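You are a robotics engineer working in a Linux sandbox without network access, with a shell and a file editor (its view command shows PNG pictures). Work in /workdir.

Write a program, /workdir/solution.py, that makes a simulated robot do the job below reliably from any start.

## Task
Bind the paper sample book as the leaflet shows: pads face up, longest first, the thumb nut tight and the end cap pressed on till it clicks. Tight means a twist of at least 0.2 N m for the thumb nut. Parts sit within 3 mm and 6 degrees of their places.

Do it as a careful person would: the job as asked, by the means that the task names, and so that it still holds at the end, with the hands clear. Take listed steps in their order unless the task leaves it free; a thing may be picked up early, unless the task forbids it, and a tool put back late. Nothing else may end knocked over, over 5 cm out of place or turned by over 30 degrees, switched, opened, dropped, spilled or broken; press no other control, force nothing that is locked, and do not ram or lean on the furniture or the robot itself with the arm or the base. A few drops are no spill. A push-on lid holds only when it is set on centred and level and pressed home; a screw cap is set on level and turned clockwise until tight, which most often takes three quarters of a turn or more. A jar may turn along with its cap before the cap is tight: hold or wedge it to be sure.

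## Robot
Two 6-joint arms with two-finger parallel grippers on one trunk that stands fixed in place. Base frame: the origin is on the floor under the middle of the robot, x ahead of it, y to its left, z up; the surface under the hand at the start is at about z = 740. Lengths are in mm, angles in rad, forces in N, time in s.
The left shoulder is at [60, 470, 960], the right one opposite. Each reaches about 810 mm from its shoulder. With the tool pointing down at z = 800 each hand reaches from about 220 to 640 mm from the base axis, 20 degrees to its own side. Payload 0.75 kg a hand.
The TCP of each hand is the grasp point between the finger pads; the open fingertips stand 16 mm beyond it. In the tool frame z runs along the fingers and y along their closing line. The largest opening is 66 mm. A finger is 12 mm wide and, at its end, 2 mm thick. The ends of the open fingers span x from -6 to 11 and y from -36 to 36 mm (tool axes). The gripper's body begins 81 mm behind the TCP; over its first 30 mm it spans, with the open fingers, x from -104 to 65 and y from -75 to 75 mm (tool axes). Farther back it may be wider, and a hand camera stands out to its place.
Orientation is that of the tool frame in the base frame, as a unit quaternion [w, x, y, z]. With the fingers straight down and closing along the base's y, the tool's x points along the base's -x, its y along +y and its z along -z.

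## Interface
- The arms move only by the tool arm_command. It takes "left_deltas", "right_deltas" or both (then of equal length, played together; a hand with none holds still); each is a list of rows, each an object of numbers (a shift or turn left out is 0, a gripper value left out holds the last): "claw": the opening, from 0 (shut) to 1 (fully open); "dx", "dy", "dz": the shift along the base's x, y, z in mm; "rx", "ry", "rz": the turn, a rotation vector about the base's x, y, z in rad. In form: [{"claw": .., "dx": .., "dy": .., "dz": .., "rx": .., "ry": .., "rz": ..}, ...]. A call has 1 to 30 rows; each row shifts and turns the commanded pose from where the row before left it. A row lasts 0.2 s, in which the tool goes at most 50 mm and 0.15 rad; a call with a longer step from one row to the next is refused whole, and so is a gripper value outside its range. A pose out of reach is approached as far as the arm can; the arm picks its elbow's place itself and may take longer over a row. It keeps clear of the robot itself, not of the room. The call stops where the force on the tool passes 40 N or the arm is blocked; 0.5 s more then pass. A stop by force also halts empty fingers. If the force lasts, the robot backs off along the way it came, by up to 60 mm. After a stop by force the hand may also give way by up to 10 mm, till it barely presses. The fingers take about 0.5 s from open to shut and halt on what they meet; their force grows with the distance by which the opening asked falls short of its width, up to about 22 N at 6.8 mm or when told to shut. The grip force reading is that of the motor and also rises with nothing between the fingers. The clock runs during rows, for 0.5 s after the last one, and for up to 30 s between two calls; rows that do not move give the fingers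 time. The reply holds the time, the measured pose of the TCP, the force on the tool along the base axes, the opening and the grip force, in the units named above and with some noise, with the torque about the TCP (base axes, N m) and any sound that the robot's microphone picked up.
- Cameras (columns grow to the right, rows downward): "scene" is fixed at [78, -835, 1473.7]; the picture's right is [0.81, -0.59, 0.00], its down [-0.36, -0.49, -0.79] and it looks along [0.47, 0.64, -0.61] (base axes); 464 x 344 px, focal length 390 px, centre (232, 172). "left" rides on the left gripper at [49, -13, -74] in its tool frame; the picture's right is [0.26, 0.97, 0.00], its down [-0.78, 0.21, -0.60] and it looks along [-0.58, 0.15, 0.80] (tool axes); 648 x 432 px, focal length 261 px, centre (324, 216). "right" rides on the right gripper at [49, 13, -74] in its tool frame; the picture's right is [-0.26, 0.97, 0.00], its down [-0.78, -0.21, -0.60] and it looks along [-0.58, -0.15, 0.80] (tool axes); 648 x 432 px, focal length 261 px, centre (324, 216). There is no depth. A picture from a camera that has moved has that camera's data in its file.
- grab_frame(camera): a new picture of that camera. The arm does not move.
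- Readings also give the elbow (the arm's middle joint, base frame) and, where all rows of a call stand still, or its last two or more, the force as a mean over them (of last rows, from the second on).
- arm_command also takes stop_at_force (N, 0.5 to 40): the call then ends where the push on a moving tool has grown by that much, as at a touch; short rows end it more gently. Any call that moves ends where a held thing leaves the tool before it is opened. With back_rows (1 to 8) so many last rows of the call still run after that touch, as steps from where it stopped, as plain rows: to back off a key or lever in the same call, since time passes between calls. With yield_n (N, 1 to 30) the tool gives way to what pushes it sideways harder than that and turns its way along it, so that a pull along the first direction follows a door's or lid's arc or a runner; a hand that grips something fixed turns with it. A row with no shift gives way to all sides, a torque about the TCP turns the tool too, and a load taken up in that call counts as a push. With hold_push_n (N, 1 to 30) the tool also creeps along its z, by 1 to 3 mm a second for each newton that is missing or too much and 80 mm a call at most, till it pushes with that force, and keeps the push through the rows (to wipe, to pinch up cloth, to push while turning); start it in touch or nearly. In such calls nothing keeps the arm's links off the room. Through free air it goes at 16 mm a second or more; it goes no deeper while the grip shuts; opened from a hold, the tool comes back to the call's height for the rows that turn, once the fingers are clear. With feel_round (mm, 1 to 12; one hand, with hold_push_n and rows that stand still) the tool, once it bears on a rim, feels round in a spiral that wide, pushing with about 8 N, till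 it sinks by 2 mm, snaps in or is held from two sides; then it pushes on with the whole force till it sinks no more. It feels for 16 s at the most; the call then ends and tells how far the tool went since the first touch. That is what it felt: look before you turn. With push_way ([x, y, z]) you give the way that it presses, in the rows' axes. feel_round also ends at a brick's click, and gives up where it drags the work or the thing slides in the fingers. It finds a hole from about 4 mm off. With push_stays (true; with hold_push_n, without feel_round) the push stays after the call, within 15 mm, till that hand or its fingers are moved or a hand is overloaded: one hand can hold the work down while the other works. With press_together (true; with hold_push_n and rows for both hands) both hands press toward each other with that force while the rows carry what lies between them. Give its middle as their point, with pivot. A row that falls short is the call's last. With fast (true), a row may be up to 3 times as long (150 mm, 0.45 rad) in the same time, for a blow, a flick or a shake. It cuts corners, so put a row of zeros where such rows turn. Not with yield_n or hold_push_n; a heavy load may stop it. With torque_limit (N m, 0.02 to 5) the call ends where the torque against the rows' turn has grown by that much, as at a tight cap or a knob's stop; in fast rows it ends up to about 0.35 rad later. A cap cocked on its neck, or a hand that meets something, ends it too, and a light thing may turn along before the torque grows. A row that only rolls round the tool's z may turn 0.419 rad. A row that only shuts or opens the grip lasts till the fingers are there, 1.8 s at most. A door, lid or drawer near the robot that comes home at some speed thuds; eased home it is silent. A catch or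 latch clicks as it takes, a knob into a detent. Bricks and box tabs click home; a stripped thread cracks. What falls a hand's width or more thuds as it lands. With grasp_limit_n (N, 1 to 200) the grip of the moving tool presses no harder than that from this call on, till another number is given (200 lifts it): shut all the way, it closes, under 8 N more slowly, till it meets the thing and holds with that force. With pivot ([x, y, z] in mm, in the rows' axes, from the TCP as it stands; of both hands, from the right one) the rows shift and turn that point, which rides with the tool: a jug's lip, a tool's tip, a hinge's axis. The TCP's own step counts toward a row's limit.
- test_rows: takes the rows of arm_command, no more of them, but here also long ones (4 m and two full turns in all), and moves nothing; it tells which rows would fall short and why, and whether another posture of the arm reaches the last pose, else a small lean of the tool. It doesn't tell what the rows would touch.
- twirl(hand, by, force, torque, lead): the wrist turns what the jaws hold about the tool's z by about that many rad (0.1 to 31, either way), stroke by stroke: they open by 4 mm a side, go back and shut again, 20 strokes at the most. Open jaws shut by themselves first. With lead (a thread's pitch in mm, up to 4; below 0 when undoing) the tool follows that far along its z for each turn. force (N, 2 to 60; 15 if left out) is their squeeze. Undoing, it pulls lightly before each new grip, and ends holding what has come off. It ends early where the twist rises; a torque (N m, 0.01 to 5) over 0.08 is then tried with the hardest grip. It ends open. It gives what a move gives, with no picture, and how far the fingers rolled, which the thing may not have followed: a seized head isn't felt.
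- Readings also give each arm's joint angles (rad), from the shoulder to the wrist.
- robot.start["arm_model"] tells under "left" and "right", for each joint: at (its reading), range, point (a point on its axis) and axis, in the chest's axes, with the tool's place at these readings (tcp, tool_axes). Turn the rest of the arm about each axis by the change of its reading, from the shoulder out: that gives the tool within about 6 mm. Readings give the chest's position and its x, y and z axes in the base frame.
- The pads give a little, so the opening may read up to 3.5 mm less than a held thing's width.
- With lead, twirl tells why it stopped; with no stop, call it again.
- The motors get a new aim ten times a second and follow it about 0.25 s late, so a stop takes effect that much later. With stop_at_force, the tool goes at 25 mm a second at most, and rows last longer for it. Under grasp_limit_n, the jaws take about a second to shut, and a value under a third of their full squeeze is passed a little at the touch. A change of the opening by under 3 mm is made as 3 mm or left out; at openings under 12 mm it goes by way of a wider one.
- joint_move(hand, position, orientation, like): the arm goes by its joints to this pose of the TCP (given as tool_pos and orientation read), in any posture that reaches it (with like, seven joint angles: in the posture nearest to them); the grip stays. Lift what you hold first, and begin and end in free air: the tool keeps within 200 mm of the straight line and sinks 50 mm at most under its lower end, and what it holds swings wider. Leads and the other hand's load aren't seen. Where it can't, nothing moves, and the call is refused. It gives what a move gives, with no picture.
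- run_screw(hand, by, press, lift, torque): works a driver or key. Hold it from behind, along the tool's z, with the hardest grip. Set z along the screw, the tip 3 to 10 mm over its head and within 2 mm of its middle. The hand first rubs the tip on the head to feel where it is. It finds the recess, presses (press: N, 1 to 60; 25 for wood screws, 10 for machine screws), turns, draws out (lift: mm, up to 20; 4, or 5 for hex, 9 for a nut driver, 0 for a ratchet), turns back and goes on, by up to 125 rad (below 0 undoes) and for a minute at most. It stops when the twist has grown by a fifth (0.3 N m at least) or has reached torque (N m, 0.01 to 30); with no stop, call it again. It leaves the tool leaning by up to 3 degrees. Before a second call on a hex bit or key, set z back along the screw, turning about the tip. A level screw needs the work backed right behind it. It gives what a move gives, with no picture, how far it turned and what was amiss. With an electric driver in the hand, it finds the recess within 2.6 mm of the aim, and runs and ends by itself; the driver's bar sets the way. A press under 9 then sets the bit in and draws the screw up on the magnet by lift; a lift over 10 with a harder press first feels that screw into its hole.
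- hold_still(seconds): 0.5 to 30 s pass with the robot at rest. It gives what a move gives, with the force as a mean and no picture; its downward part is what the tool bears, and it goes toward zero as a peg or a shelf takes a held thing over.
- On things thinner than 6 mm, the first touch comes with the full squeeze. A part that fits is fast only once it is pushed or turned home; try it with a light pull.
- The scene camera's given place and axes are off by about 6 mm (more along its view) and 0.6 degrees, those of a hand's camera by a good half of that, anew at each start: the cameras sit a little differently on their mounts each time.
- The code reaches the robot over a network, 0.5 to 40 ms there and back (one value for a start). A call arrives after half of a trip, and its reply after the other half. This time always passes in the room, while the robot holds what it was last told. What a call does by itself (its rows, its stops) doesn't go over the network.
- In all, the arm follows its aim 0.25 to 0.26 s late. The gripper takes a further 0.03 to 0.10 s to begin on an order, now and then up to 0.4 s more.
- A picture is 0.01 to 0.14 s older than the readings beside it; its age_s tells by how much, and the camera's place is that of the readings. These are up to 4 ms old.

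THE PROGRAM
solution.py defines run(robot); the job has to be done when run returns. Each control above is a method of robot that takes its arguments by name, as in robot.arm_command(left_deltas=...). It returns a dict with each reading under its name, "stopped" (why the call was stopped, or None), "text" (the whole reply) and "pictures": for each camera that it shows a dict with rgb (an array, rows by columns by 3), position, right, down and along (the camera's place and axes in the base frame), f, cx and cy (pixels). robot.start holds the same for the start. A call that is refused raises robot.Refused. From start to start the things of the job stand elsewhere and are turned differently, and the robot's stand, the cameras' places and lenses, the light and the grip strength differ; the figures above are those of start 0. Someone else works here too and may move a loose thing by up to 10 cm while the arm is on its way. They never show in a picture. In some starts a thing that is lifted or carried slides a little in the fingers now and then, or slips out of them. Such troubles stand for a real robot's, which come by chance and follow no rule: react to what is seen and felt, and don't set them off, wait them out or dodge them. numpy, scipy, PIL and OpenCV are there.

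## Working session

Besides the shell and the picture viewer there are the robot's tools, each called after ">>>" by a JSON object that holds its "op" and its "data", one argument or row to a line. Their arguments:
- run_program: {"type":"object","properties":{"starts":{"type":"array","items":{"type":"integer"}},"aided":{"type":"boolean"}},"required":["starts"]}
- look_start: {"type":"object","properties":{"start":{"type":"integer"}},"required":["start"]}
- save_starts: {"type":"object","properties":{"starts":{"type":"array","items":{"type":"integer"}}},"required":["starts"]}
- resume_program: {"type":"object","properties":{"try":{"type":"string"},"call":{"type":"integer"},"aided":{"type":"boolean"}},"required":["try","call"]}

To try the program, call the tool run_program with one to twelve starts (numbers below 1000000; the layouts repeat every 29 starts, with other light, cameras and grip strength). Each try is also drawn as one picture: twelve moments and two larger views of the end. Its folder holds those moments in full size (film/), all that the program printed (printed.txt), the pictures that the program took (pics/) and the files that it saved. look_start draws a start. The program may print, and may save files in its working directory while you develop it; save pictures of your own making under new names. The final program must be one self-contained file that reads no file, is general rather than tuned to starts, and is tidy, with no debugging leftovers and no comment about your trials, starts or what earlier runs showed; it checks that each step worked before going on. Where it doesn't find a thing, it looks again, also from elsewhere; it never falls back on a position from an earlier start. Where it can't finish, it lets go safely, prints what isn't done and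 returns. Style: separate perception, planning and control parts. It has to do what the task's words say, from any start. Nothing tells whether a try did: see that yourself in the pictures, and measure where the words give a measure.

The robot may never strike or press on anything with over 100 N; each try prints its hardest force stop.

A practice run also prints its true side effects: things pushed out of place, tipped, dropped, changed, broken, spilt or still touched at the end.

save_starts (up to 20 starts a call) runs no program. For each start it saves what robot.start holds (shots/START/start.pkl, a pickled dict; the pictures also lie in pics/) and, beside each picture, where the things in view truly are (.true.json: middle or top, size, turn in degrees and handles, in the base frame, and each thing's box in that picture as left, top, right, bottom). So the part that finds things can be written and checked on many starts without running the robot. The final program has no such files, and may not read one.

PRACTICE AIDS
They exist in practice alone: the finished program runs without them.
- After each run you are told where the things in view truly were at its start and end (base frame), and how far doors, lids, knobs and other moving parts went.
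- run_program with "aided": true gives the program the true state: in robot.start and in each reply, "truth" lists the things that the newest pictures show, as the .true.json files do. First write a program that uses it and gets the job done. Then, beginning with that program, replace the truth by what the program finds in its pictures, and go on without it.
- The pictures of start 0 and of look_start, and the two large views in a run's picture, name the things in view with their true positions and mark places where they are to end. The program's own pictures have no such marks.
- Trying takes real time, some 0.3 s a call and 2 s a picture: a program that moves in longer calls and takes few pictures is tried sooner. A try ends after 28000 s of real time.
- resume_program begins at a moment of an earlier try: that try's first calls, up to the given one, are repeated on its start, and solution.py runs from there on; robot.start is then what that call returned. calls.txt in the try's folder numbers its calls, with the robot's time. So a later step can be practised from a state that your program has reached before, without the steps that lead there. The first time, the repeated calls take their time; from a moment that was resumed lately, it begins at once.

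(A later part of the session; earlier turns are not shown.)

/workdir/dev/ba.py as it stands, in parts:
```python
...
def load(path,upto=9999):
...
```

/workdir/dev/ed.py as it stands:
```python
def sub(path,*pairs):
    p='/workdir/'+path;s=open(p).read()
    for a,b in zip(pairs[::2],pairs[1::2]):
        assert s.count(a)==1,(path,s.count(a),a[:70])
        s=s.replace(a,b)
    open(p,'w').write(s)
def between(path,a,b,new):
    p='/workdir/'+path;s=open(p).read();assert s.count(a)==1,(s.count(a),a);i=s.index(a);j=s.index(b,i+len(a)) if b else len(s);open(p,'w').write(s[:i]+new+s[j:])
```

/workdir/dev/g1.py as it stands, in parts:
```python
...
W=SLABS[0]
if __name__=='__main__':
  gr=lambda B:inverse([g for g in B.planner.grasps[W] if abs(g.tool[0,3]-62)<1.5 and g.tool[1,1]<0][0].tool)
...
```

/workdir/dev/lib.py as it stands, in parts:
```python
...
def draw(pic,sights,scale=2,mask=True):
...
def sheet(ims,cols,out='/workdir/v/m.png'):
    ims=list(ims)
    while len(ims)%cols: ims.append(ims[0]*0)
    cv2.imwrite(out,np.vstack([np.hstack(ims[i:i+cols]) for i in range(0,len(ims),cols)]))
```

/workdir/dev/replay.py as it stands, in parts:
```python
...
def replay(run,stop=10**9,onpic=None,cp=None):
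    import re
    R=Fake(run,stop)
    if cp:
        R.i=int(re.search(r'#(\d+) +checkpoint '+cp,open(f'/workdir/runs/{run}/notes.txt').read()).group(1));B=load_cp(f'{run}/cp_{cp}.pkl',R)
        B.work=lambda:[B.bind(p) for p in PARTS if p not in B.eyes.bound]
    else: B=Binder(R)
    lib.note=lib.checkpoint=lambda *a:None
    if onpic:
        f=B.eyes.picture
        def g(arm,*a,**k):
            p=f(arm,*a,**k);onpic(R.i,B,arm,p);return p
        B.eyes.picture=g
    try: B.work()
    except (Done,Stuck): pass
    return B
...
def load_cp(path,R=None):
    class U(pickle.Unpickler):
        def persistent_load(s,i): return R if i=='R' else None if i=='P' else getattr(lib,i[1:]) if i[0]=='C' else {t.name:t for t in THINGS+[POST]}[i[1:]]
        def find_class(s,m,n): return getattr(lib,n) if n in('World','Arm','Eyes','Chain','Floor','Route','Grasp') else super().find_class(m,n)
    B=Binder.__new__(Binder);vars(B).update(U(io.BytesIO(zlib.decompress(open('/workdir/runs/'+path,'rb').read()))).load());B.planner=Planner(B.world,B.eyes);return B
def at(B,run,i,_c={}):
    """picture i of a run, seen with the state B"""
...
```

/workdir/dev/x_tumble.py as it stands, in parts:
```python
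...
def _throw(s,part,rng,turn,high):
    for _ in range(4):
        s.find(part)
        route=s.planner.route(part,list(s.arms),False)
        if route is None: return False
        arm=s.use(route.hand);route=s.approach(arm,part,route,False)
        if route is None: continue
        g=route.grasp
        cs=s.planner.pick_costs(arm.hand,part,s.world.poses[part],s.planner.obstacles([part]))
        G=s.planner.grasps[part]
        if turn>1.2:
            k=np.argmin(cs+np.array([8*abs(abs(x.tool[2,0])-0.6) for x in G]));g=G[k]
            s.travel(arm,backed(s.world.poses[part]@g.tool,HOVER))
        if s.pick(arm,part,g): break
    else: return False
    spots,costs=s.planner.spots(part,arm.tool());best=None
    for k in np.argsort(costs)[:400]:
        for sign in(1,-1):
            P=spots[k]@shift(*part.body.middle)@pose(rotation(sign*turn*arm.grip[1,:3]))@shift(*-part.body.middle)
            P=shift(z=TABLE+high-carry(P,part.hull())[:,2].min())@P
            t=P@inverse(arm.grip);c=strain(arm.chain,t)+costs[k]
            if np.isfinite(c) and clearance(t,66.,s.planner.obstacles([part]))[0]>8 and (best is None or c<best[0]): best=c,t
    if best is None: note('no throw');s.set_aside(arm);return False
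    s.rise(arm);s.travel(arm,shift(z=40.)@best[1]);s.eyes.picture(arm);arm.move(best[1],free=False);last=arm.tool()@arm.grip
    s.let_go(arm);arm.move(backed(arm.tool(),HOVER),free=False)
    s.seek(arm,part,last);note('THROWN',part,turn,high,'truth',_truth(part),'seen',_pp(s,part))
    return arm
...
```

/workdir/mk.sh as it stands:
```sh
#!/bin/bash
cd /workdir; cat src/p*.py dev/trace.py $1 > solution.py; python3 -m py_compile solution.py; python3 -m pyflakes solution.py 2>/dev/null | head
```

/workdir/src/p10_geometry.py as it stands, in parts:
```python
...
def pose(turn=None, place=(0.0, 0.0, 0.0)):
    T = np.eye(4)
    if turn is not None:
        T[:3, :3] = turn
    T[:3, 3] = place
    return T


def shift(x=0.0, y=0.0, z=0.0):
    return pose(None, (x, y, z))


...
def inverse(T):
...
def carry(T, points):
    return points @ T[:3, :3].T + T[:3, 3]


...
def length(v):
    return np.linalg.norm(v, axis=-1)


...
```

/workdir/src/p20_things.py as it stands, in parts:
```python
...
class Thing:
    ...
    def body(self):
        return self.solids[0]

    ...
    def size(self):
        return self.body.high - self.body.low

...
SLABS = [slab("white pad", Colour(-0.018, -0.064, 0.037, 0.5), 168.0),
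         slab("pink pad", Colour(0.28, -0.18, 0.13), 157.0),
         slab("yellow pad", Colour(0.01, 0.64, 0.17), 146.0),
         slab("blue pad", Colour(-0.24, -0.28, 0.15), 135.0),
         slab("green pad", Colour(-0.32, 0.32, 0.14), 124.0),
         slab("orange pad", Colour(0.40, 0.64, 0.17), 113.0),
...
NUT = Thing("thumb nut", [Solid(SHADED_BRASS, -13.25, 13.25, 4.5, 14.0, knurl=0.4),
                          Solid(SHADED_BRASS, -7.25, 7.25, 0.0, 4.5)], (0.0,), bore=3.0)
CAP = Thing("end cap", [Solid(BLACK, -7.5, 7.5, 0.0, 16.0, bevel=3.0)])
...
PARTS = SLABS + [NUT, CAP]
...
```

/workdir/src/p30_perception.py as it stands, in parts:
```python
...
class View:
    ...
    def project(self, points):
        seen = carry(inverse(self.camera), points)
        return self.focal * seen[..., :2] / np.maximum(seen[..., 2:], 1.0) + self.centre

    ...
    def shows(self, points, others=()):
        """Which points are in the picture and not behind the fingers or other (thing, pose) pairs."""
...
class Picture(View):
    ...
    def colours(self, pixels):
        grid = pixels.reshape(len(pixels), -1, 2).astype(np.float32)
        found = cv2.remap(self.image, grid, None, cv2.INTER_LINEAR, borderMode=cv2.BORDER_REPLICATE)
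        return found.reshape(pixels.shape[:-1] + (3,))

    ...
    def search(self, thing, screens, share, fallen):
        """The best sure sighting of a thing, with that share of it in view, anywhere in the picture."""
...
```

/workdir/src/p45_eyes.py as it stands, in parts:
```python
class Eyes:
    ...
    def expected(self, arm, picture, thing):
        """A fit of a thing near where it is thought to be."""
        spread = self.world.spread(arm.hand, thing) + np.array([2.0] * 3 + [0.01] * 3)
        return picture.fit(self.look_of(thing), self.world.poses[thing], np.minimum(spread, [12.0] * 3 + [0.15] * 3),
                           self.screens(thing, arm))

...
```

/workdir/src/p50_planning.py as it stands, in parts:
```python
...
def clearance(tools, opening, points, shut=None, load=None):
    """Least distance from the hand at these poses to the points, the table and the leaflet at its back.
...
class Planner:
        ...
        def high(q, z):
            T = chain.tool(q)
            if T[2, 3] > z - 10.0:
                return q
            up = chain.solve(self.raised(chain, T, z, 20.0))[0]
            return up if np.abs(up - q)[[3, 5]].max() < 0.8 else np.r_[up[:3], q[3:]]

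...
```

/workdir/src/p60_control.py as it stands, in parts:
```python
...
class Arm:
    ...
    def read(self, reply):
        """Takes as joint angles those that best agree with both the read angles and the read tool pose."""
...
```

>>> {"op": "run_program", "data": {
  "starts": [6,14,16,17,27,28],
  "aided": true
}}

```text
start 6: the program ran to its end; ended at 314 s after 255 calls; force stops 0; side effects: none; picture: runs/027_start6/film.png
truly, at the start (base frame, mm): sample book stand middle [562.0, 43.0, 797.0], turned 1.0 degrees; white sample pad middle [595.0, 197.0, 755.0], turned -85.0 degrees; pink sample pad middle [609.0, -182.0, 755.0], turned -80.0 degrees; yellow sample pad middle [444.0, -223.0, 755.0], turned -74.0 degrees; blue sample pad middle [680.0, 201.0, 755.0], turned -90.0 degrees; green sample pad middle [510.0, 193.0, 755.0], turned -85.0 degrees; orange sample pad middle [526.0, -203.0, 755.0], turned -80.0 degrees; purple sample pad middle [483.0, 398.0, 755.0], turned -102.0 degrees; cream sample pad middle [515.0, -444.0, 755.0], turned -73.0 degrees; red sample pad middle [647.0, 356.0, 755.0], turned -101.0 degrees; cover board middle [565.0, 377.0, 754.0], turned -101.0 degrees; clamp plate middle [634.0, -442.0, 750.0], turned -163.0 degrees; thumb nut middle [456.0, -44.0, 747.0], turned -64.0 degrees; end cap middle [395.0, 8.0, 748.0], turned -32.0 degrees; slat rest middle [526.0, -203.0, 746.0], turned -76.0 degrees
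truly, at the end (base frame, mm): sample book stand middle [562.0, 43.0, 797.0], turned 1.0 degrees; white sample pad middle [328.0, 283.0, 743.0], turned 90.0 degrees; pink sample pad middle [609.0, -182.0, 755.0], turned -80.0 degrees; yellow sample pad middle [444.0, -223.0, 755.0], turned -74.0 degrees; blue sample pad middle [680.0, 201.0, 755.0], turned -90.0 degrees; green sample pad middle [510.0, 193.0, 755.0], turned -85.0 degrees; orange sample pad middle [526.0, -203.0, 755.0], turned -80.0 degrees; purple sample pad middle [483.0, 398.0, 755.0], turned -102.0 degrees; cream sample pad middle [515.0, -444.0, 755.0], turned -73.0 degrees; red sample pad middle [647.0, 356.0, 755.0], turned -101.0 degrees; cover board middle [565.0, 377.0, 754.0], turned -101.0 degrees; clamp plate middle [634.0, -442.0, 750.0], turned -163.0 degrees; thumb nut middle [456.0, -44.0, 747.0], turned -64.0 degrees; end cap middle [395.0, 8.0, 748.0], turned -32.0 degrees; slat rest middle [565.0, 377.0, 746.0], turned -104.0 degrees; slat rest middle [595.0, -416.0, 746.0], turned -71.0 degrees
The book is bound.
cpu 72

start 14: the program ran to its end; ended at 264 s after 226 calls; force stops 0; side effects: none; picture: runs/027_start14/film.png
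truly, at the start (base frame, mm): sample book stand middle [526.0, -144.0, 797.0], turned 4.0 degrees; white sample pad middle [547.0, 119.0, 755.0], turned -78.0 degrees; pink sample pad middle [674.0, -276.0, 755.0], turned -92.0 degrees; yellow sample pad middle [504.0, -283.0, 755.0], turned -86.0 degrees; blue sample pad middle [631.0, 133.0, 755.0], turned -83.0 degrees; green sample pad middle [463.0, 105.0, 755.0], turned -78.0 degrees; orange sample pad middle [589.0, -280.0, 755.0], turned -92.0 degrees; purple sample pad middle [537.0, 280.0, 755.0], turned -84.0 degrees; cream sample pad middle [525.0, -557.0, 755.0], turned -58.0 degrees; red sample pad middle [707.0, 293.0, 755.0], turned -83.0 degrees; cover board middle [622.0, 286.0, 754.0], turned -83.0 degrees; clamp plate middle [304.0, -330.0, 743.0], turned 28.0 degrees; thumb nut middle [555.0, -40.0, 747.0], turned 8.0 degrees; end cap middle [362.0, -110.0, 748.0], turned -139.0 degrees; slat rest middle [547.0, 119.0, 746.0], turned -81.0 degrees; slat rest middle [622.0, 286.0, 746.0], turned -86.0 degrees
truly, at the end (base frame, mm): sample book stand middle [526.0, -144.0, 797.0], turned 4.0 degrees; white sample pad middle [547.0, 119.0, 755.0], turned -78.0 degrees; pink sample pad middle [674.0, -276.0, 755.0], turned -92.0 degrees; yellow sample pad middle [504.0, -283.0, 755.0], turned -86.0 degrees; blue sample pad middle [631.0, 133.0, 755.0], turned -83.0 degrees; green sample pad middle [463.0, 105.0, 755.0], turned -78.0 degrees; orange sample pad middle [383.0, -481.0, 743.0], turned -120.0 degrees; purple sample pad middle [537.0, 280.0, 755.0], turned -84.0 degrees; cream sample pad middle [525.0, -557.0, 755.0], turned -58.0 degrees; red sample pad middle [707.0, 293.0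, 755.0], turned -83.0 degrees; cover board middle [622.0, 286.0, 754.0], turned -83.0 degrees; clamp plate middle [304.0, -330.0, 743.0], turned 28.0 degrees; thumb nut middle [334.0, -216.0, 747.0], turned -67.0 degrees; slat rest middle [595.0, -510.0, 746.0], turned -56.0 degrees; slat rest middle [589.0, -280.0, 746.0], turned -88.0 degrees
The book is bound.
cpu 40

start 16: the program ran to its end; ended at 317 s after 248 calls; force stops 5, the hardest at 40 N; side effects: none; picture: runs/027_start16/film.png
truly, at the start (base frame, mm): sample book stand middle [459.0, -233.0, 797.0], turned -162.0 degrees; white sample pad middle [508.0, -61.0, 755.0], turned -84.0 degrees; pink sample pad middle [615.0, -406.0, 755.0], turned -93.0 degrees; yellow sample pad middle [445.0, -409.0, 755.0], turned -87.0 degrees; blue sample pad middle [593.0, -56.0, 755.0], turned -89.0 degrees; green sample pad middle [423.0, -65.0, 755.0], turned -84.0 degrees; orange sample pad middle [530.0, -407.0, 755.0], turned -93.0 degrees; purple sample pad middle [485.0, 200.0, 755.0], turned -85.0 degrees; cream sample pad middle [546.0, -615.0, 755.0], turned -71.0 degrees; red sample pad middle [654.0, 209.0, 755.0], turned -84.0 degrees; cover board middle [569.0, 205.0, 754.0], turned -84.0 degrees; clamp plate middle [443.0, -669.0, 743.0], turned 23.0 degrees; thumb nut middle [427.0, 68.0, 747.0], turned 69.0 degrees; end cap middle [364.0, -436.0, 748.0], turned 77.0 degrees; slat rest middle [508.0, -61.0, 746.0], turned -87.0 degrees; slat rest middle [530.0, -407.0, 746.0], turned -89.0 degrees
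truly, at the end (base frame, mm): sample book stand middle [459.0, -233.0, 797.0], turned -162.0 degrees; white sample pad middle [508.0, -61.0, 755.0], turned -84.0 degrees; pink sample pad middle [615.0, -406.0, 755.0], turned -93.0 degrees; yellow sample pad middle [306.0, -468.0, 743.0], turned -56.0 degrees; blue sample pad middle [593.0, -56.0, 755.0], turned -89.0 degrees; green sample pad middle [423.0, -65.0, 755.0], turned -84.0 degrees; orange sample pad middle [530.0, -407.0, 755.0], turned -93.0 degrees; purple sample pad middle [485.0, 200.0, 755.0], turned -85.0 degrees; cream sample pad middle [547.0, -614.0, 755.0], turned -70.0 degrees; red sample pad middle [654.0, 209.0, 755.0], turned -84.0 degrees; cover board middle [569.0, 205.0, 754.0], turned -84.0 degrees; clamp plate middle [443.0, -669.0, 743.0], turned 23.0 degrees; thumb nut middle [306.0, -28.0, 747.0], turned -50.0 degrees; end cap middle [330.0, -359.0, 748.0], turned 63.0 degrees; slat rest middle [530.0, -407.0, 746.0], turned -89.0 degrees; green quoin middle [555.0, 690.0, 750.0], turned -95.0 degrees
The book is bound.
cpu 47

start 17: the program ran to its end; ended at 239 s after 199 calls; force stops 0; side effects: none; picture: runs/027_start17/film.png
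truly, at the start (base frame, mm): sample book stand middle [572.0, -164.0, 797.0], turned -6.0 degrees; white sample pad middle [502.0, 45.0, 755.0], turned -84.0 degrees; pink sample pad middle [672.0, -395.0, 755.0], turned -94.0 degrees; yellow sample pad middle [502.0, -395.0, 755.0], turned -88.0 degrees; blue sample pad middle [586.0, 50.0, 755.0], turned -89.0 degrees; green sample pad middle [417.0, 40.0, 755.0], turned -84.0 degrees; orange sample pad middle [587.0, -395.0, 755.0], turned -94.0 degrees; purple sample pad middle [411.0, 212.0, 755.0], turned -88.0 degrees; cream sample pad middle [571.0, -551.0, 755.0], turned -89.0 degrees; red sample pad middle [581.0, 212.0, 755.0], turned -87.0 degrees; cover board middle [496.0, 212.0, 754.0], turned -87.0 degrees; clamp plate middle [329.0, -308.0, 743.0], turned 178.0 degrees; thumb nut middle [445.0, -121.0, 747.0], turned 174.0 degrees; end cap middle [367.0, -443.0, 748.0], turned -78.0 degrees; slat rest middle [502.0, 45.0, 746.0], turned -87.0 degrees; slat rest middle [496.0, 212.0, 746.0], turned -90.0 degrees
truly, at the end (base frame, mm): sample book stand middle [572.0, -164.0, 797.0], turned -6.0 degrees; white sample pad middle [502.0, 45.0, 755.0], turned -84.0 degrees; pink sample pad middle [672.0, -395.0, 755.0], turned -94.0 degrees; yellow sample pad middle [411.0, -245.0, 743.0], turned -31.0 degrees; blue sample pad middle [586.0, 50.0, 755.0], turned -89.0 degrees; green sample pad middle [417.0, 40.0, 755.0], turned -84.0 degrees; orange sample pad middle [587.0, -395.0, 755.0], turned -94.0 degrees; purple sample pad middle [411.0, 212.0, 755.0], turned -88.0 degrees; cream sample pad middle [571.0, -551.0, 755.0], turned -89.0 degrees; red sample pad middle [581.0, 212.0,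 755.0], turned -87.0 degrees; cover board middle [496.0, 212.0, 754.0], turned -87.0 degrees; clamp plate middle [329.0, -308.0, 743.0], turned 178.0 degrees; end cap middle [398.0, -385.0, 748.0], turned -21.0 degrees; slat rest middle [587.0, -395.0, 746.0], turned -90.0 degrees; green quoin middle [555.0, 690.0, 750.0], turned -95.0 degrees; slat rest middle [496.0, 212.0, 746.0], turned -90.0 degrees
The book is bound.
cpu 36

start 27: the program ran to its end; ended at 216 s after 179 calls; force stops 0; side effects: none; picture: runs/027_start27/film.png
truly, at the start (base frame, mm): sample book stand middle [552.0, -150.0, 797.0], turned 75.0 degrees; white sample pad middle [577.0, 76.0, 755.0], turned -63.0 degrees; pink sample pad middle [610.0, -368.0, 755.0], turned -96.0 degrees; yellow sample pad middle [440.0, -362.0, 755.0], turned -90.0 degrees; blue sample pad middle [655.0, 110.0, 755.0], turned -68.0 degrees; green sample pad middle [499.0, 42.0, 755.0], turned -63.0 degrees; orange sample pad middle [525.0, -365.0, 755.0], turned -96.0 degrees; purple sample pad middle [516.0, 243.0, 755.0], turned -69.0 degrees; cream sample pad middle [401.0, -571.0, 755.0], turned -92.0 degrees; red sample pad middle [676.0, 300.0, 755.0], turned -68.0 degrees; cover board middle [596.0, 272.0, 754.0], turned -68.0 degrees; clamp plate middle [551.0, -586.0, 753.0], turned -159.0 degrees; thumb nut middle [408.0, -119.0, 747.0], turned 39.0 degrees; end cap middle [441.0, -247.0, 748.0], turned -26.0 degrees; slat rest middle [525.0, -365.0, 746.0], turned -92.0 degrees; slat rest middle [577.0, 76.0, 746.0], turned -66.0 degrees
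truly, at the end (base frame, mm): sample book stand middle [552.0, -150.0, 797.0], turned 75.0 degrees; white sample pad middle [577.0, 76.0, 755.0], turned -63.0 degrees; pink sample pad middle [610.0, -368.0, 755.0], turned -96.0 degrees; yellow sample pad middle [301.0, -441.0, 743.0], turned -91.0 degrees; blue sample pad middle [655.0, 110.0, 755.0], turned -68.0 degrees; green sample pad middle [499.0, 42.0, 755.0], turned -63.0 degrees; orange sample pad middle [525.0, -365.0, 755.0], turned -96.0 degrees; purple sample pad middle [516.0, 243.0, 755.0], turned -69.0 degrees; cream sample pad middle [401.0, -571.0, 755.0], turned -92.0 degrees; red sample pad middle [676.0, 300.0, 755.0], turned -68.0 degrees; cover board middle [596.0, 272.0, 754.0], turned -68.0 degrees; clamp plate middle [551.0, -586.0, 753.0], turned -159.0 degrees; thumb nut middle [326.0, -192.0, 747.0], turned -142.0 degrees; end cap middle [325.0, -312.0, 748.0], turned -113.0 degrees; slat rest middle [486.0, -571.0, 746.0], turned -90.0 degrees; slat rest middle [525.0, -365.0, 746.0], turned -92.0 degrees
The book is bound.
cpu 30

start 28: the program ran to its end; ended at 140 s after 123 calls; force stops 0; side effects: none; picture: runs/027_start28/film.png
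truly, at the start (base frame, mm): sample book stand middle [439.0, -171.0, 797.0], turned 170.0 degrees; white sample pad middle [502.0, 59.0, 755.0], turned -108.0 degrees; pink sample pad middle [676.0, -358.0, 755.0], turned -101.0 degrees; yellow sample pad middle [508.0, -338.0, 755.0], turned -95.0 degrees; blue sample pad middle [582.0, 28.0, 755.0], turned -113.0 degrees; green sample pad middle [423.0, 89.0, 755.0], turned -108.0 degrees; orange sample pad middle [592.0, -348.0, 755.0], turned -101.0 degrees; purple sample pad middle [385.0, 295.0, 755.0], turned -107.0 degrees; cream sample pad middle [393.0, -507.0, 755.0], turned -104.0 degrees; red sample pad middle [546.0, 239.0, 755.0], turned -106.0 degrees; cover board middle [465.0, 267.0, 754.0], turned -106.0 degrees; clamp plate middle [321.0, -334.0, 743.0], turned 91.0 degrees; thumb nut middle [581.0, -128.0, 747.0], turned -96.0 degrees; end cap middle [416.0, -88.0, 748.0], turned 98.0 degrees; slat rest middle [592.0, -348.0, 746.0], turned -97.0 degrees; slat rest middle [476.0, -525.0, 746.0], turned -102.0 degrees
truly, at the end (base frame, mm): sample book stand middle [439.0, -171.0, 797.0], turned 170.0 degrees; white sample pad middle [502.0, 59.0, 755.0], turned -108.0 degrees; pink sample pad middle [676.0, -358.0, 755.0], turned -101.0 degrees; yellow sample pad middle [508.0, -338.0, 755.0], turned -95.0 degrees; blue sample pad middle [582.0, 28.0, 755.0], turned -113.0 degrees; green sample pad middle [423.0, 89.0, 755.0], turned -108.0 degrees; orange sample pad middle [592.0, -348.0, 755.0], turned -101.0 degrees; purple sample pad middle [385.0, 295.0, 755.0], turned -107.0 degrees; cream sample pad middle [306.0, -459.0, 743.0], turned 60.0 degrees; red sample pad middle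 [546.0, 239.0, 755.0], turned -106.0 degrees; cover board middle [465.0, 267.0, 754.0], turned -106.0 degrees; clamp plate middle [321.0, -334.0, 743.0], turned 91.0 degrees; thumb nut middle [333.0, -29.0, 747.0], turned -84.0 degrees; end cap middle [403.0, -292.0, 748.0], turned 59.0 degrees; slat rest middle [476.0, -525.0, 746.0], turned -102.0 degrees; slat rest middle [465.0, 267.0, 746.0], turned -109.0 degrees
The book is bound.
cpu 18
```

```bash
cd /workdir/runs; for d in 027_start*; do echo $d; grep -E "THROWN|LOOKED|RIGHTED|NOROUTE|STUCK|no throw|Error" $d/notes.txt | sed 's/  */ /g' | cut -c1-190; done
```

```text
027_start14
 63.9 #63 no throw
 98.4 #91 no throw
 140.7 #125 THROWN orange 1.90 3.00 truth [ 387. -518. 743. -92. 180.] seen [ 383.11 -518.88 744.81 -91.88 180. ]
 176.1 #152 LOOKED orange truth [ 445. -486. 743. -84. 180.] seen [ 442.09 -485.76 743.51 -83.59 0. ]
 194.4 #168 RIGHTED? orange truth [ 382. -482. 743. -120. 180.] seen [ 378.9 -482.53 744.43 -120.03 0. ]
 199.1 #171 LOOKED orange truth [ 382. -482. 743. -120. 180.] seen [ 378.97 -482.14 743.51 -120.02 0. ]
 217.1 #187 RIGHTED? orange truth [ 384. -480. 743. -120. 180.] seen [ 381.03 -479.82 744.46 -119.82 0. ]
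 221.3 #190 LOOKED orange truth [ 384. -480. 743. -120. 180.] seen [ 380.68 -479.8 743.5 -119.78 0. ]
 239.2 #206 RIGHTED? orange truth [ 382. -480. 743. -120. 180.] seen [ 379.5 -480.19 744.41 -120.02 0. ]
 243.6 #209 LOOKED orange truth [ 382. -480. 743. -120. 180.] seen [ 379.44 -480.01 743.51 -120.04 0. ]
 261.5 #225 RIGHTED? orange truth [ 383. -481. 743. -120. 180.] seen [ 379.99 -479.99 744.27 -120.06 0. ]
027_start16
 80.4 #74 THROWN thumb 1.57 30 truth [305. -25. 752. 150. 90.] seen [306.26 -21.13 736.6 15.27 76.49]
 115.7 #103 LOOKED thumb truth [305. -25. 752. 150. 90.] seen [ 307.19 -24.62 753.32 -104.81 109.55]
 137.4 #123 RIGHTED? thumb truth [306. -28. 747. -50. 0.] seen [307.43 -26.11 744.56 73.47 0. ]
 156.0 #137 no throw
 198.3 #173 THROWN yellow 1.90 3.00 truth [ 324. -508. 743. -61. 180.] seen [ 324.81 -508.56 743.76 -61.05 0. ]
 251.4 #210 LOOKED yellow truth [ 324. -508. 743. -61. 180.] seen [ 325.12 -509.34 743.5 -61.2 0. ]
 280.1 #222 RIGHTED? yellow truth [ 324. -508. 743. -61. 180.] seen [ 325.12 -509.34 743.5 -61.2 0. ]
 288.7 #228 LOOKED yellow truth [ 324. -508. 743. -61. 180.] seen [ 325.33 -509.63 743.5 -61.43 180. ]
 313.9 #247 RIGHTED? yellow truth [ 306. -468. 743. -56. 0.] seen [ 306.45 -468.08 743.37 -56.66 0. ]
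027_start17
 65.0 #60 no throw
 91.5 #83 no throw
 135.5 #119 THROWN yellow 1.90 3.00 truth [ 375. -222. 743. -36. 180.] seen [ 379.15 -221.42 743.92 -35.66 180. ]
 179.5 #151 LOOKED yellow truth [ 375. -222. 743. -36. 180.] seen [ 380.13 -221.82 743.51 -36.02 0. ]
 199.0 #168 RIGHTED? yellow truth [ 350. -215. 743. 0. 180.] seen [ 356.03 -215.46 743.62 0.11 0. ]
 214.6 #179 LOOKED yellow truth [ 350. -215. 743. 0. 180.] seen [ 355.34 -215.28 743.5 0.01 180. ]
 236.7 #198 RIGHTED? yellow truth [ 411. -245. 743. -31. 0.] seen [ 416.04 -245.36 743.96 -31.4 0. ]
027_start27
 68.8 #63 no throw
 102.2 #91 no throw
 148.2 #127 THROWN yellow 1.90 3.00 truth [ 302. -421. 743. 88. 180.] seen [ 307.27 -422.3 744.64 88.18 0. ]
 189.3 #159 LOOKED yellow truth [ 302. -421. 743. 88. 180.] seen [ 307.25 -422.25 743.5 88.15 180. ]
 213.7 #178 RIGHTED? yellow truth [ 301. -441. 743. -91. 0.] seen [ 306.52 -441.49 739.35 -91.81 3.87]
027_start28
 63.0 #63 no throw
 95.1 #89 no throw
 125.3 #113 no throw
027_start6
 140.6 #123 THROWN white 1.90 3.00 truth [335. 188. 743. 66. 180.] seen [336.32 186.21 743.48 65.96 180. ]
 184.1 #157 LOOKED white truth [335. 188. 743. 66. 180.] seen [337.71 183.07 743.5 66. 0. ]
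 203.7 #173 RIGHTED? white truth [328. 245. 743. 90. 180.] seen [332.1 241.24 743.5 90.01 0. ]
 214.9 #180 LOOKED white truth [328. 245. 743. 90. 180.] seen [331.48 243.55 743.46 90.13 179.99]
 238.5 #199 RIGHTED? white truth [330. 279. 743. 91. 0.] seen [333.01 278.3 744.28 90.44 180. ]
 253.2 #208 LOOKED white truth [330. 279. 743. 91. 0.] seen [333.06 278.54 743.47 90.4 179.99]
 277.3 #228 RIGHTED? white truth [331. 281. 743. 90. 180.] seen [333.81 280.26 743.51 90.07 180. ]
 288.1 #235 LOOKED white truth [331. 281. 743. 90. 180.] seen [333.84 281.21 743.56 89.9 179.99]
 311.3 #254 RIGHTED? white truth [328. 283. 743. 90. 0.] seen [330.66 281.97 743.5 89.77 0. ]
```

```bash
cd /workdir/dev; cat > gal.py <<'E'
from replay import *
import re,os
def gallery(run):
    N=open(f'/workdir/runs/{run}/notes.txt').read().split('\n');cp=None
    for l in N:
        m=re.search(r'checkpoint (\w+)',l)
        if m: cp=m.group(1)
        m=re.search(r'#(\d+) +GALLERY (\w+) \[(.*)\]',l)
        if m: yield cp,int(m.group(1)),[p for p in PARTS if p.name.startswith(m.group(2))][0],np.array(m.group(3).split(),float)
def crop(p,pt,k=3,s=300,sights=()):
    u=p.project(np.array(pt,float)).round().astype(int);im=draw(p,sights,k,False);im=np.pad(im,((s,s),(s,s),(0,0)));return im[k*u[1]+s//2:,k*u[0]+s//2:][:s,:s]
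if __name__=='__main__':
    ims=[]
    for run in sys.argv[2:]:
        last=None
        for cp,i,part,c in gallery(run):
            if not re.match(sys.argv[1],part.name): continue
            if cp!=last: B=load_cp(f'{run}/cp_{cp}.pkl');last=cp
            arm,p=at(B,run,i);im=crop(p,c[:3],4 if part.body.round else 1,240).copy();cv2.putText(im,f'{run[-2:]} {i} t{c[4]:.0f}',(2,12),0,.4,(0,0,255));ims.append(im)
    sheet(ims,6)
E
python3 gal.py '.' 027_start16 027_start6
```

```text
(no output)
```

View /workdir/v/m.png

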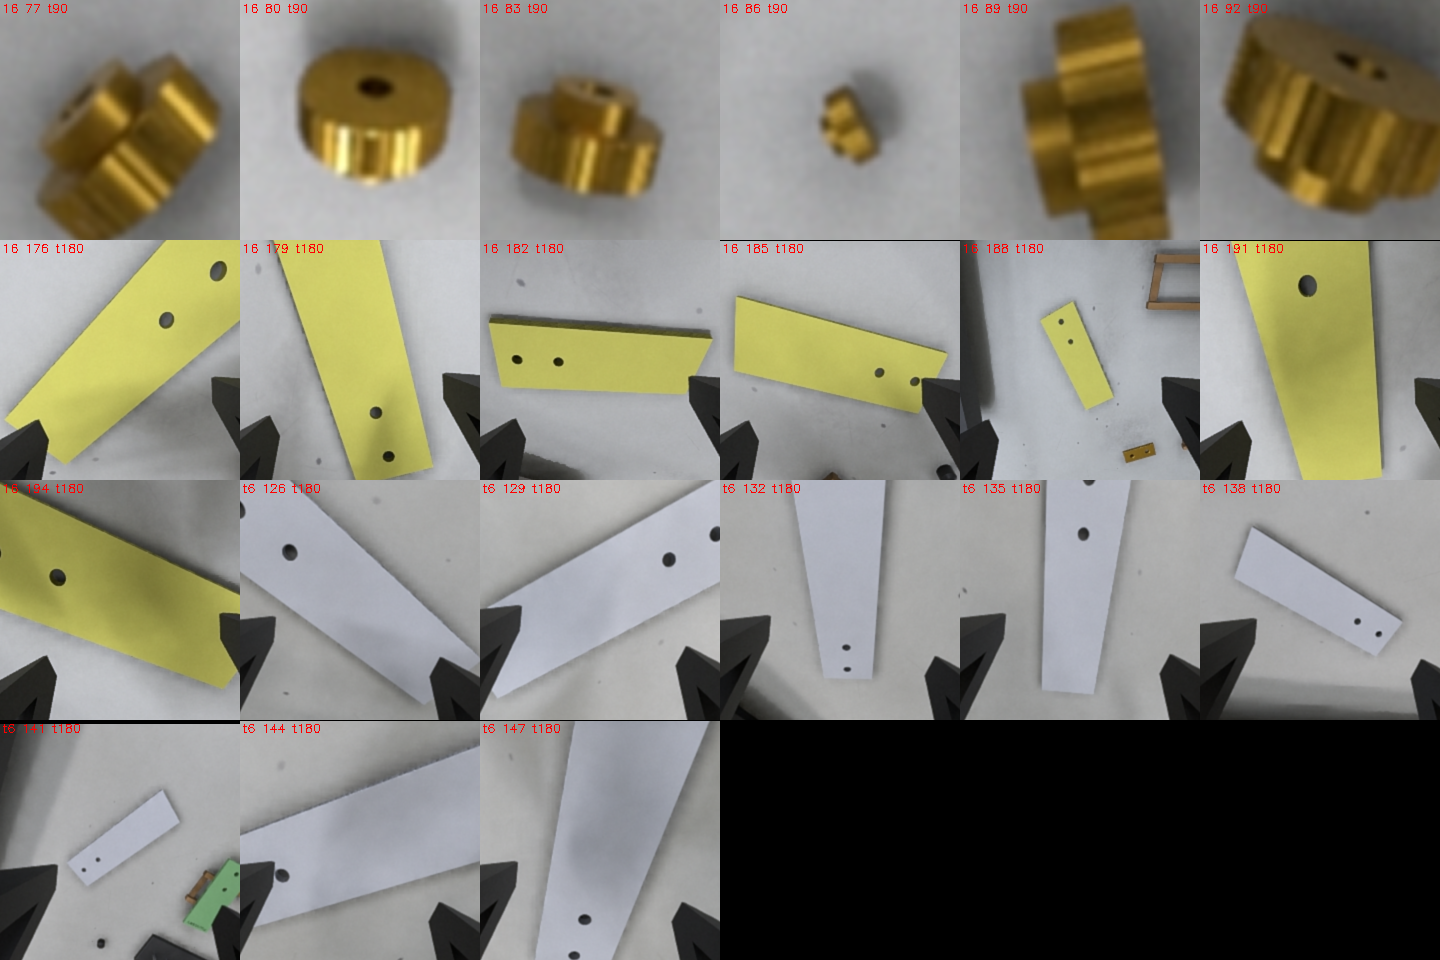

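```bash
cd /workdir/dev; cat > lab.py <<'E'
from replay import *
import re
def rect(p,T,part,k=2):
    xs=np.arange(-18,160,1/k);ys=np.arange(-28,28,1/k);g=np.stack(np.broadcast_arrays(xs[None],ys[::-1,None],part.size[2]),-1)
    return np.clip(p.colours(p.project(carry(T,g)))*170,0,255).astype(np.uint8)[:,:,::-1].copy()
ims=[]
for run in('026_start3','026_start20'):
  N=open(f'/workdir/runs/{run}/notes.txt').read()
  for part in SLABS[:-1]:
    n=part.name.split()[0];i0=int(re.search(r'#(\d+) +checkpoint '+n,N).group(1));B=load_cp(f'{run}/cp_{n}.pkl')
    L=pickle.load(open(f'/workdir/runs/{run}/log.pkl','rb'))
    far=[i for i in range(60) if L[i][0]=='grab_frame'];near=[i for i in range(i0,i0+12) if L[i][0]=='grab_frame']
    for cand in(near,far):
        best=None
        for i in cand:
            arm,p=at(B,run,i)
            if p.shows(carry(B.world.poses[part],part.body.rim)).mean()>.6:
                g=B.eyes.expected(arm,p,part)
                if g and g.fair and (best is None or g.share>best[1].share): best=p,g
        ims.append(rect(best[0],best[1].pose,part) if best else np.zeros((112,356,3),np.uint8))
sheet(ims,4)
E
python3 lab.py
```

```text
(no output)
```

View /workdir/v/m.png

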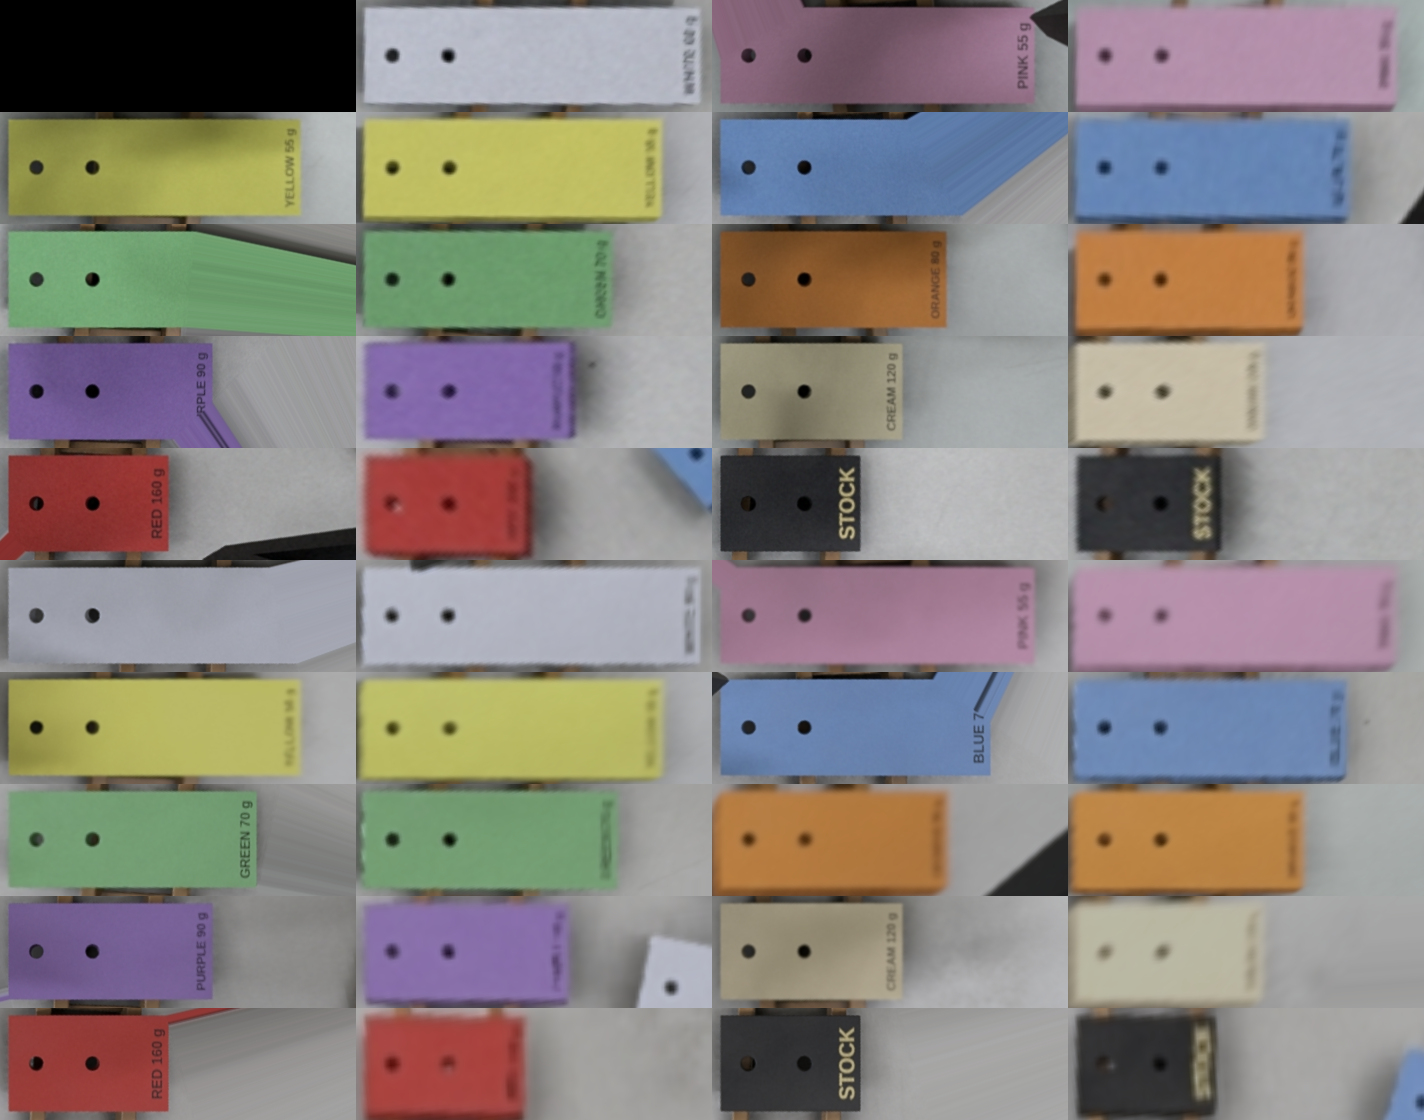

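```bash
cd /workdir/dev; cat > lab2.py <<'E'
from gal import *
def ink(p,T,part,others=()):
    eye=carry(inverse(T),p.eye);z=part.size[2]*(eye[2]>0)
    g=np.array([[[part.body.high[0]-x,y,z] for y in np.arange(-16,17,2.)] for x in(5.5,14.,22.5)]);P=carry(T,g)
    sh=np.all([p.shows(r,others) for r in P],axis=0)
    if sh.sum()<6: return None
    l=np.log(p.colours(p.project(P[:,sh])).mean(-1)+.03).mean(1)
    return l[0]-l[1],l[0]-2*l[1]+l[2]
up={};dn=[]
for run in sorted(os.listdir('/workdir/runs')):
  if run.startswith('026'):
    N=open(f'/workdir/runs/{run}/notes.txt').read();B=load_cp(f'{run}/cp_white.pkl');L=pickle.load(open(f'/workdir/runs/{run}/log.pkl','rb'))
    for i in range(50):
        if L[i][0]!='grab_frame': continue
        arm,p=at(B,run,i)
        for part in SLABS[:-1]:
            if part in B.world.poses and p.shows(carry(B.world.poses[part],part.body.rim)).mean()>.6:
                g=B.eyes.expected(arm,p,part)
                if g and g.sure:
                    k=ink(p,g.pose,part)
                    if k: up.setdefault(part.name,[]).append((*k,length(p.eye-g.pose[:3,3])))
    at.__defaults__[0].clear()
  if run.startswith('027'):
    for cp,i,part,c in gallery(run):
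        if part.labelled:
            B=load_cp(f'{run}/cp_{cp}.pkl');arm,p=at(B,run,i);g=B.eyes.expected(arm,p,part)
            if g and g.fair: print(run,i,part.name,np.round(ink(p,g.pose,part) or 0,3))
for n,v in up.items():
    v=np.array(v);s=-1 if 'cover' not in n else 1;print(n,len(v),np.percentile(s*v[:,0],[0,2,10,50]).round(3)*100,np.percentile(s*v[:,1],[0,2,10,50]).round(3)*100,v[np.argmin(s*v[:,0]),2])
E
python3 lab2.py
python3 - <<'E'
from ed import *
sub('dev/x_tumble.py',"t=P@inverse(arm.grip);c=","t=P@inverse(arm.grip);t=shift(z=max(0.,9.-clearance(t,66.,[])[0]))@t;c=")
E
cat x_tumble.py > /tmp/x.py; cat >> /tmp/x.py <<'E'
_GALLERY=True
def _PLAN(rng):
    return [(NUT,rng.choice([1.57,2.2,1.9]),rng.choice([2,10,30])),(CAP,rng.choice([1.57,1.9,2.2]),rng.choice([2,30])),(NUT,2.3,2.),(CAP,2.4,2.)]
E
cd /workdir; ./mk.sh /tmp/x.py
```

```text
027_start16 176 yellow pad [ 0.   -0.01]
027_start16 179 yellow pad 0
027_start16 182 yellow pad [0. 0.]
027_start16 185 yellow pad [-0.  0.]
027_start16 188 yellow pad [0.   0.01]
027_start16 191 yellow pad [ 0.   -0.02]
027_start16 194 yellow pad 0
027_start17 122 yellow pad [0.01 0.01]
027_start17 125 yellow pad [-0.01 -0.  ]
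027_start17 128 yellow pad [ 0. -0.]
027_start17 131 yellow pad [-0.  0.]
027_start17 134 yellow pad [0. 0.]
027_start17 137 yellow pad [-0. -0.]
027_start17 140 yellow pad [ 0. -0.]
027_start17 143 yellow pad [ 0.01 -0.  ]
027_start27 130 yellow pad [-0.02 -0.  ]
027_start27 133 yellow pad [-0.01 -0.  ]
027_start27 136 yellow pad [-0.01 -0.  ]
027_start27 139 yellow pad [-0.01  0.  ]
027_start27 142 yellow pad [-0.  0.]
027_start27 145 yellow pad [-0.  0.]
027_start27 148 yellow pad 0
027_start27 151 yellow pad 0
027_start6 126 white pad 0
027_start6 129 white pad 0
027_start6 132 white pad 0
027_start6 135 white pad [-0.    0.01]
027_start6 138 white pad [0. 0.]
027_start6 141 white pad [0.   0.01]
027_start6 144 white pad [0.   0.01]
027_start6 147 white pad 0
green pad 41 [ 7.9  8.5 10.7 19.4] [ 5.3  8.  10.8 19. ] 427.10467289424423
purple pad 51 [12.7 14.8 15.8 20.2] [12.9 15.4 16.3 20.4] 468.26010911281173
red pad 69 [10.  13.1 14.  16.8] [10.2 13.3 14.  16.9] 670.0593614144711
cover board 56 [60.8 63.3 72.3 84.6] [42.5 51.3 69.6 89.7] 516.6226775677604
white pad 34 [17.  17.2 19.4 22.7] [17.5 17.7 19.4 22.2] 494.18513708406493
blue pad 48 [12.5 13.8 15.2 17.8] [12.6 13.4 14.6 17.1] 491.1528978979063
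pink pad 61 [ 9.1  9.3 10.  14.5] [ 8.9  9.1  9.8 15. ] 370.7441609782669
orange pad 62 [ 7.6  9.7 12.2 18.6] [ 7.9  9.1 12.2 18.5] 412.4701737293052
yellow pad 50 [2.6 3.4 3.6 6.6] [2.1 2.8 3.4 6.3] 357.15315848119474
cream pad 62 [ 6.4  6.8  7.1 17.3] [ 6.2  6.7  7.1 17.4] 577.2410541301
```

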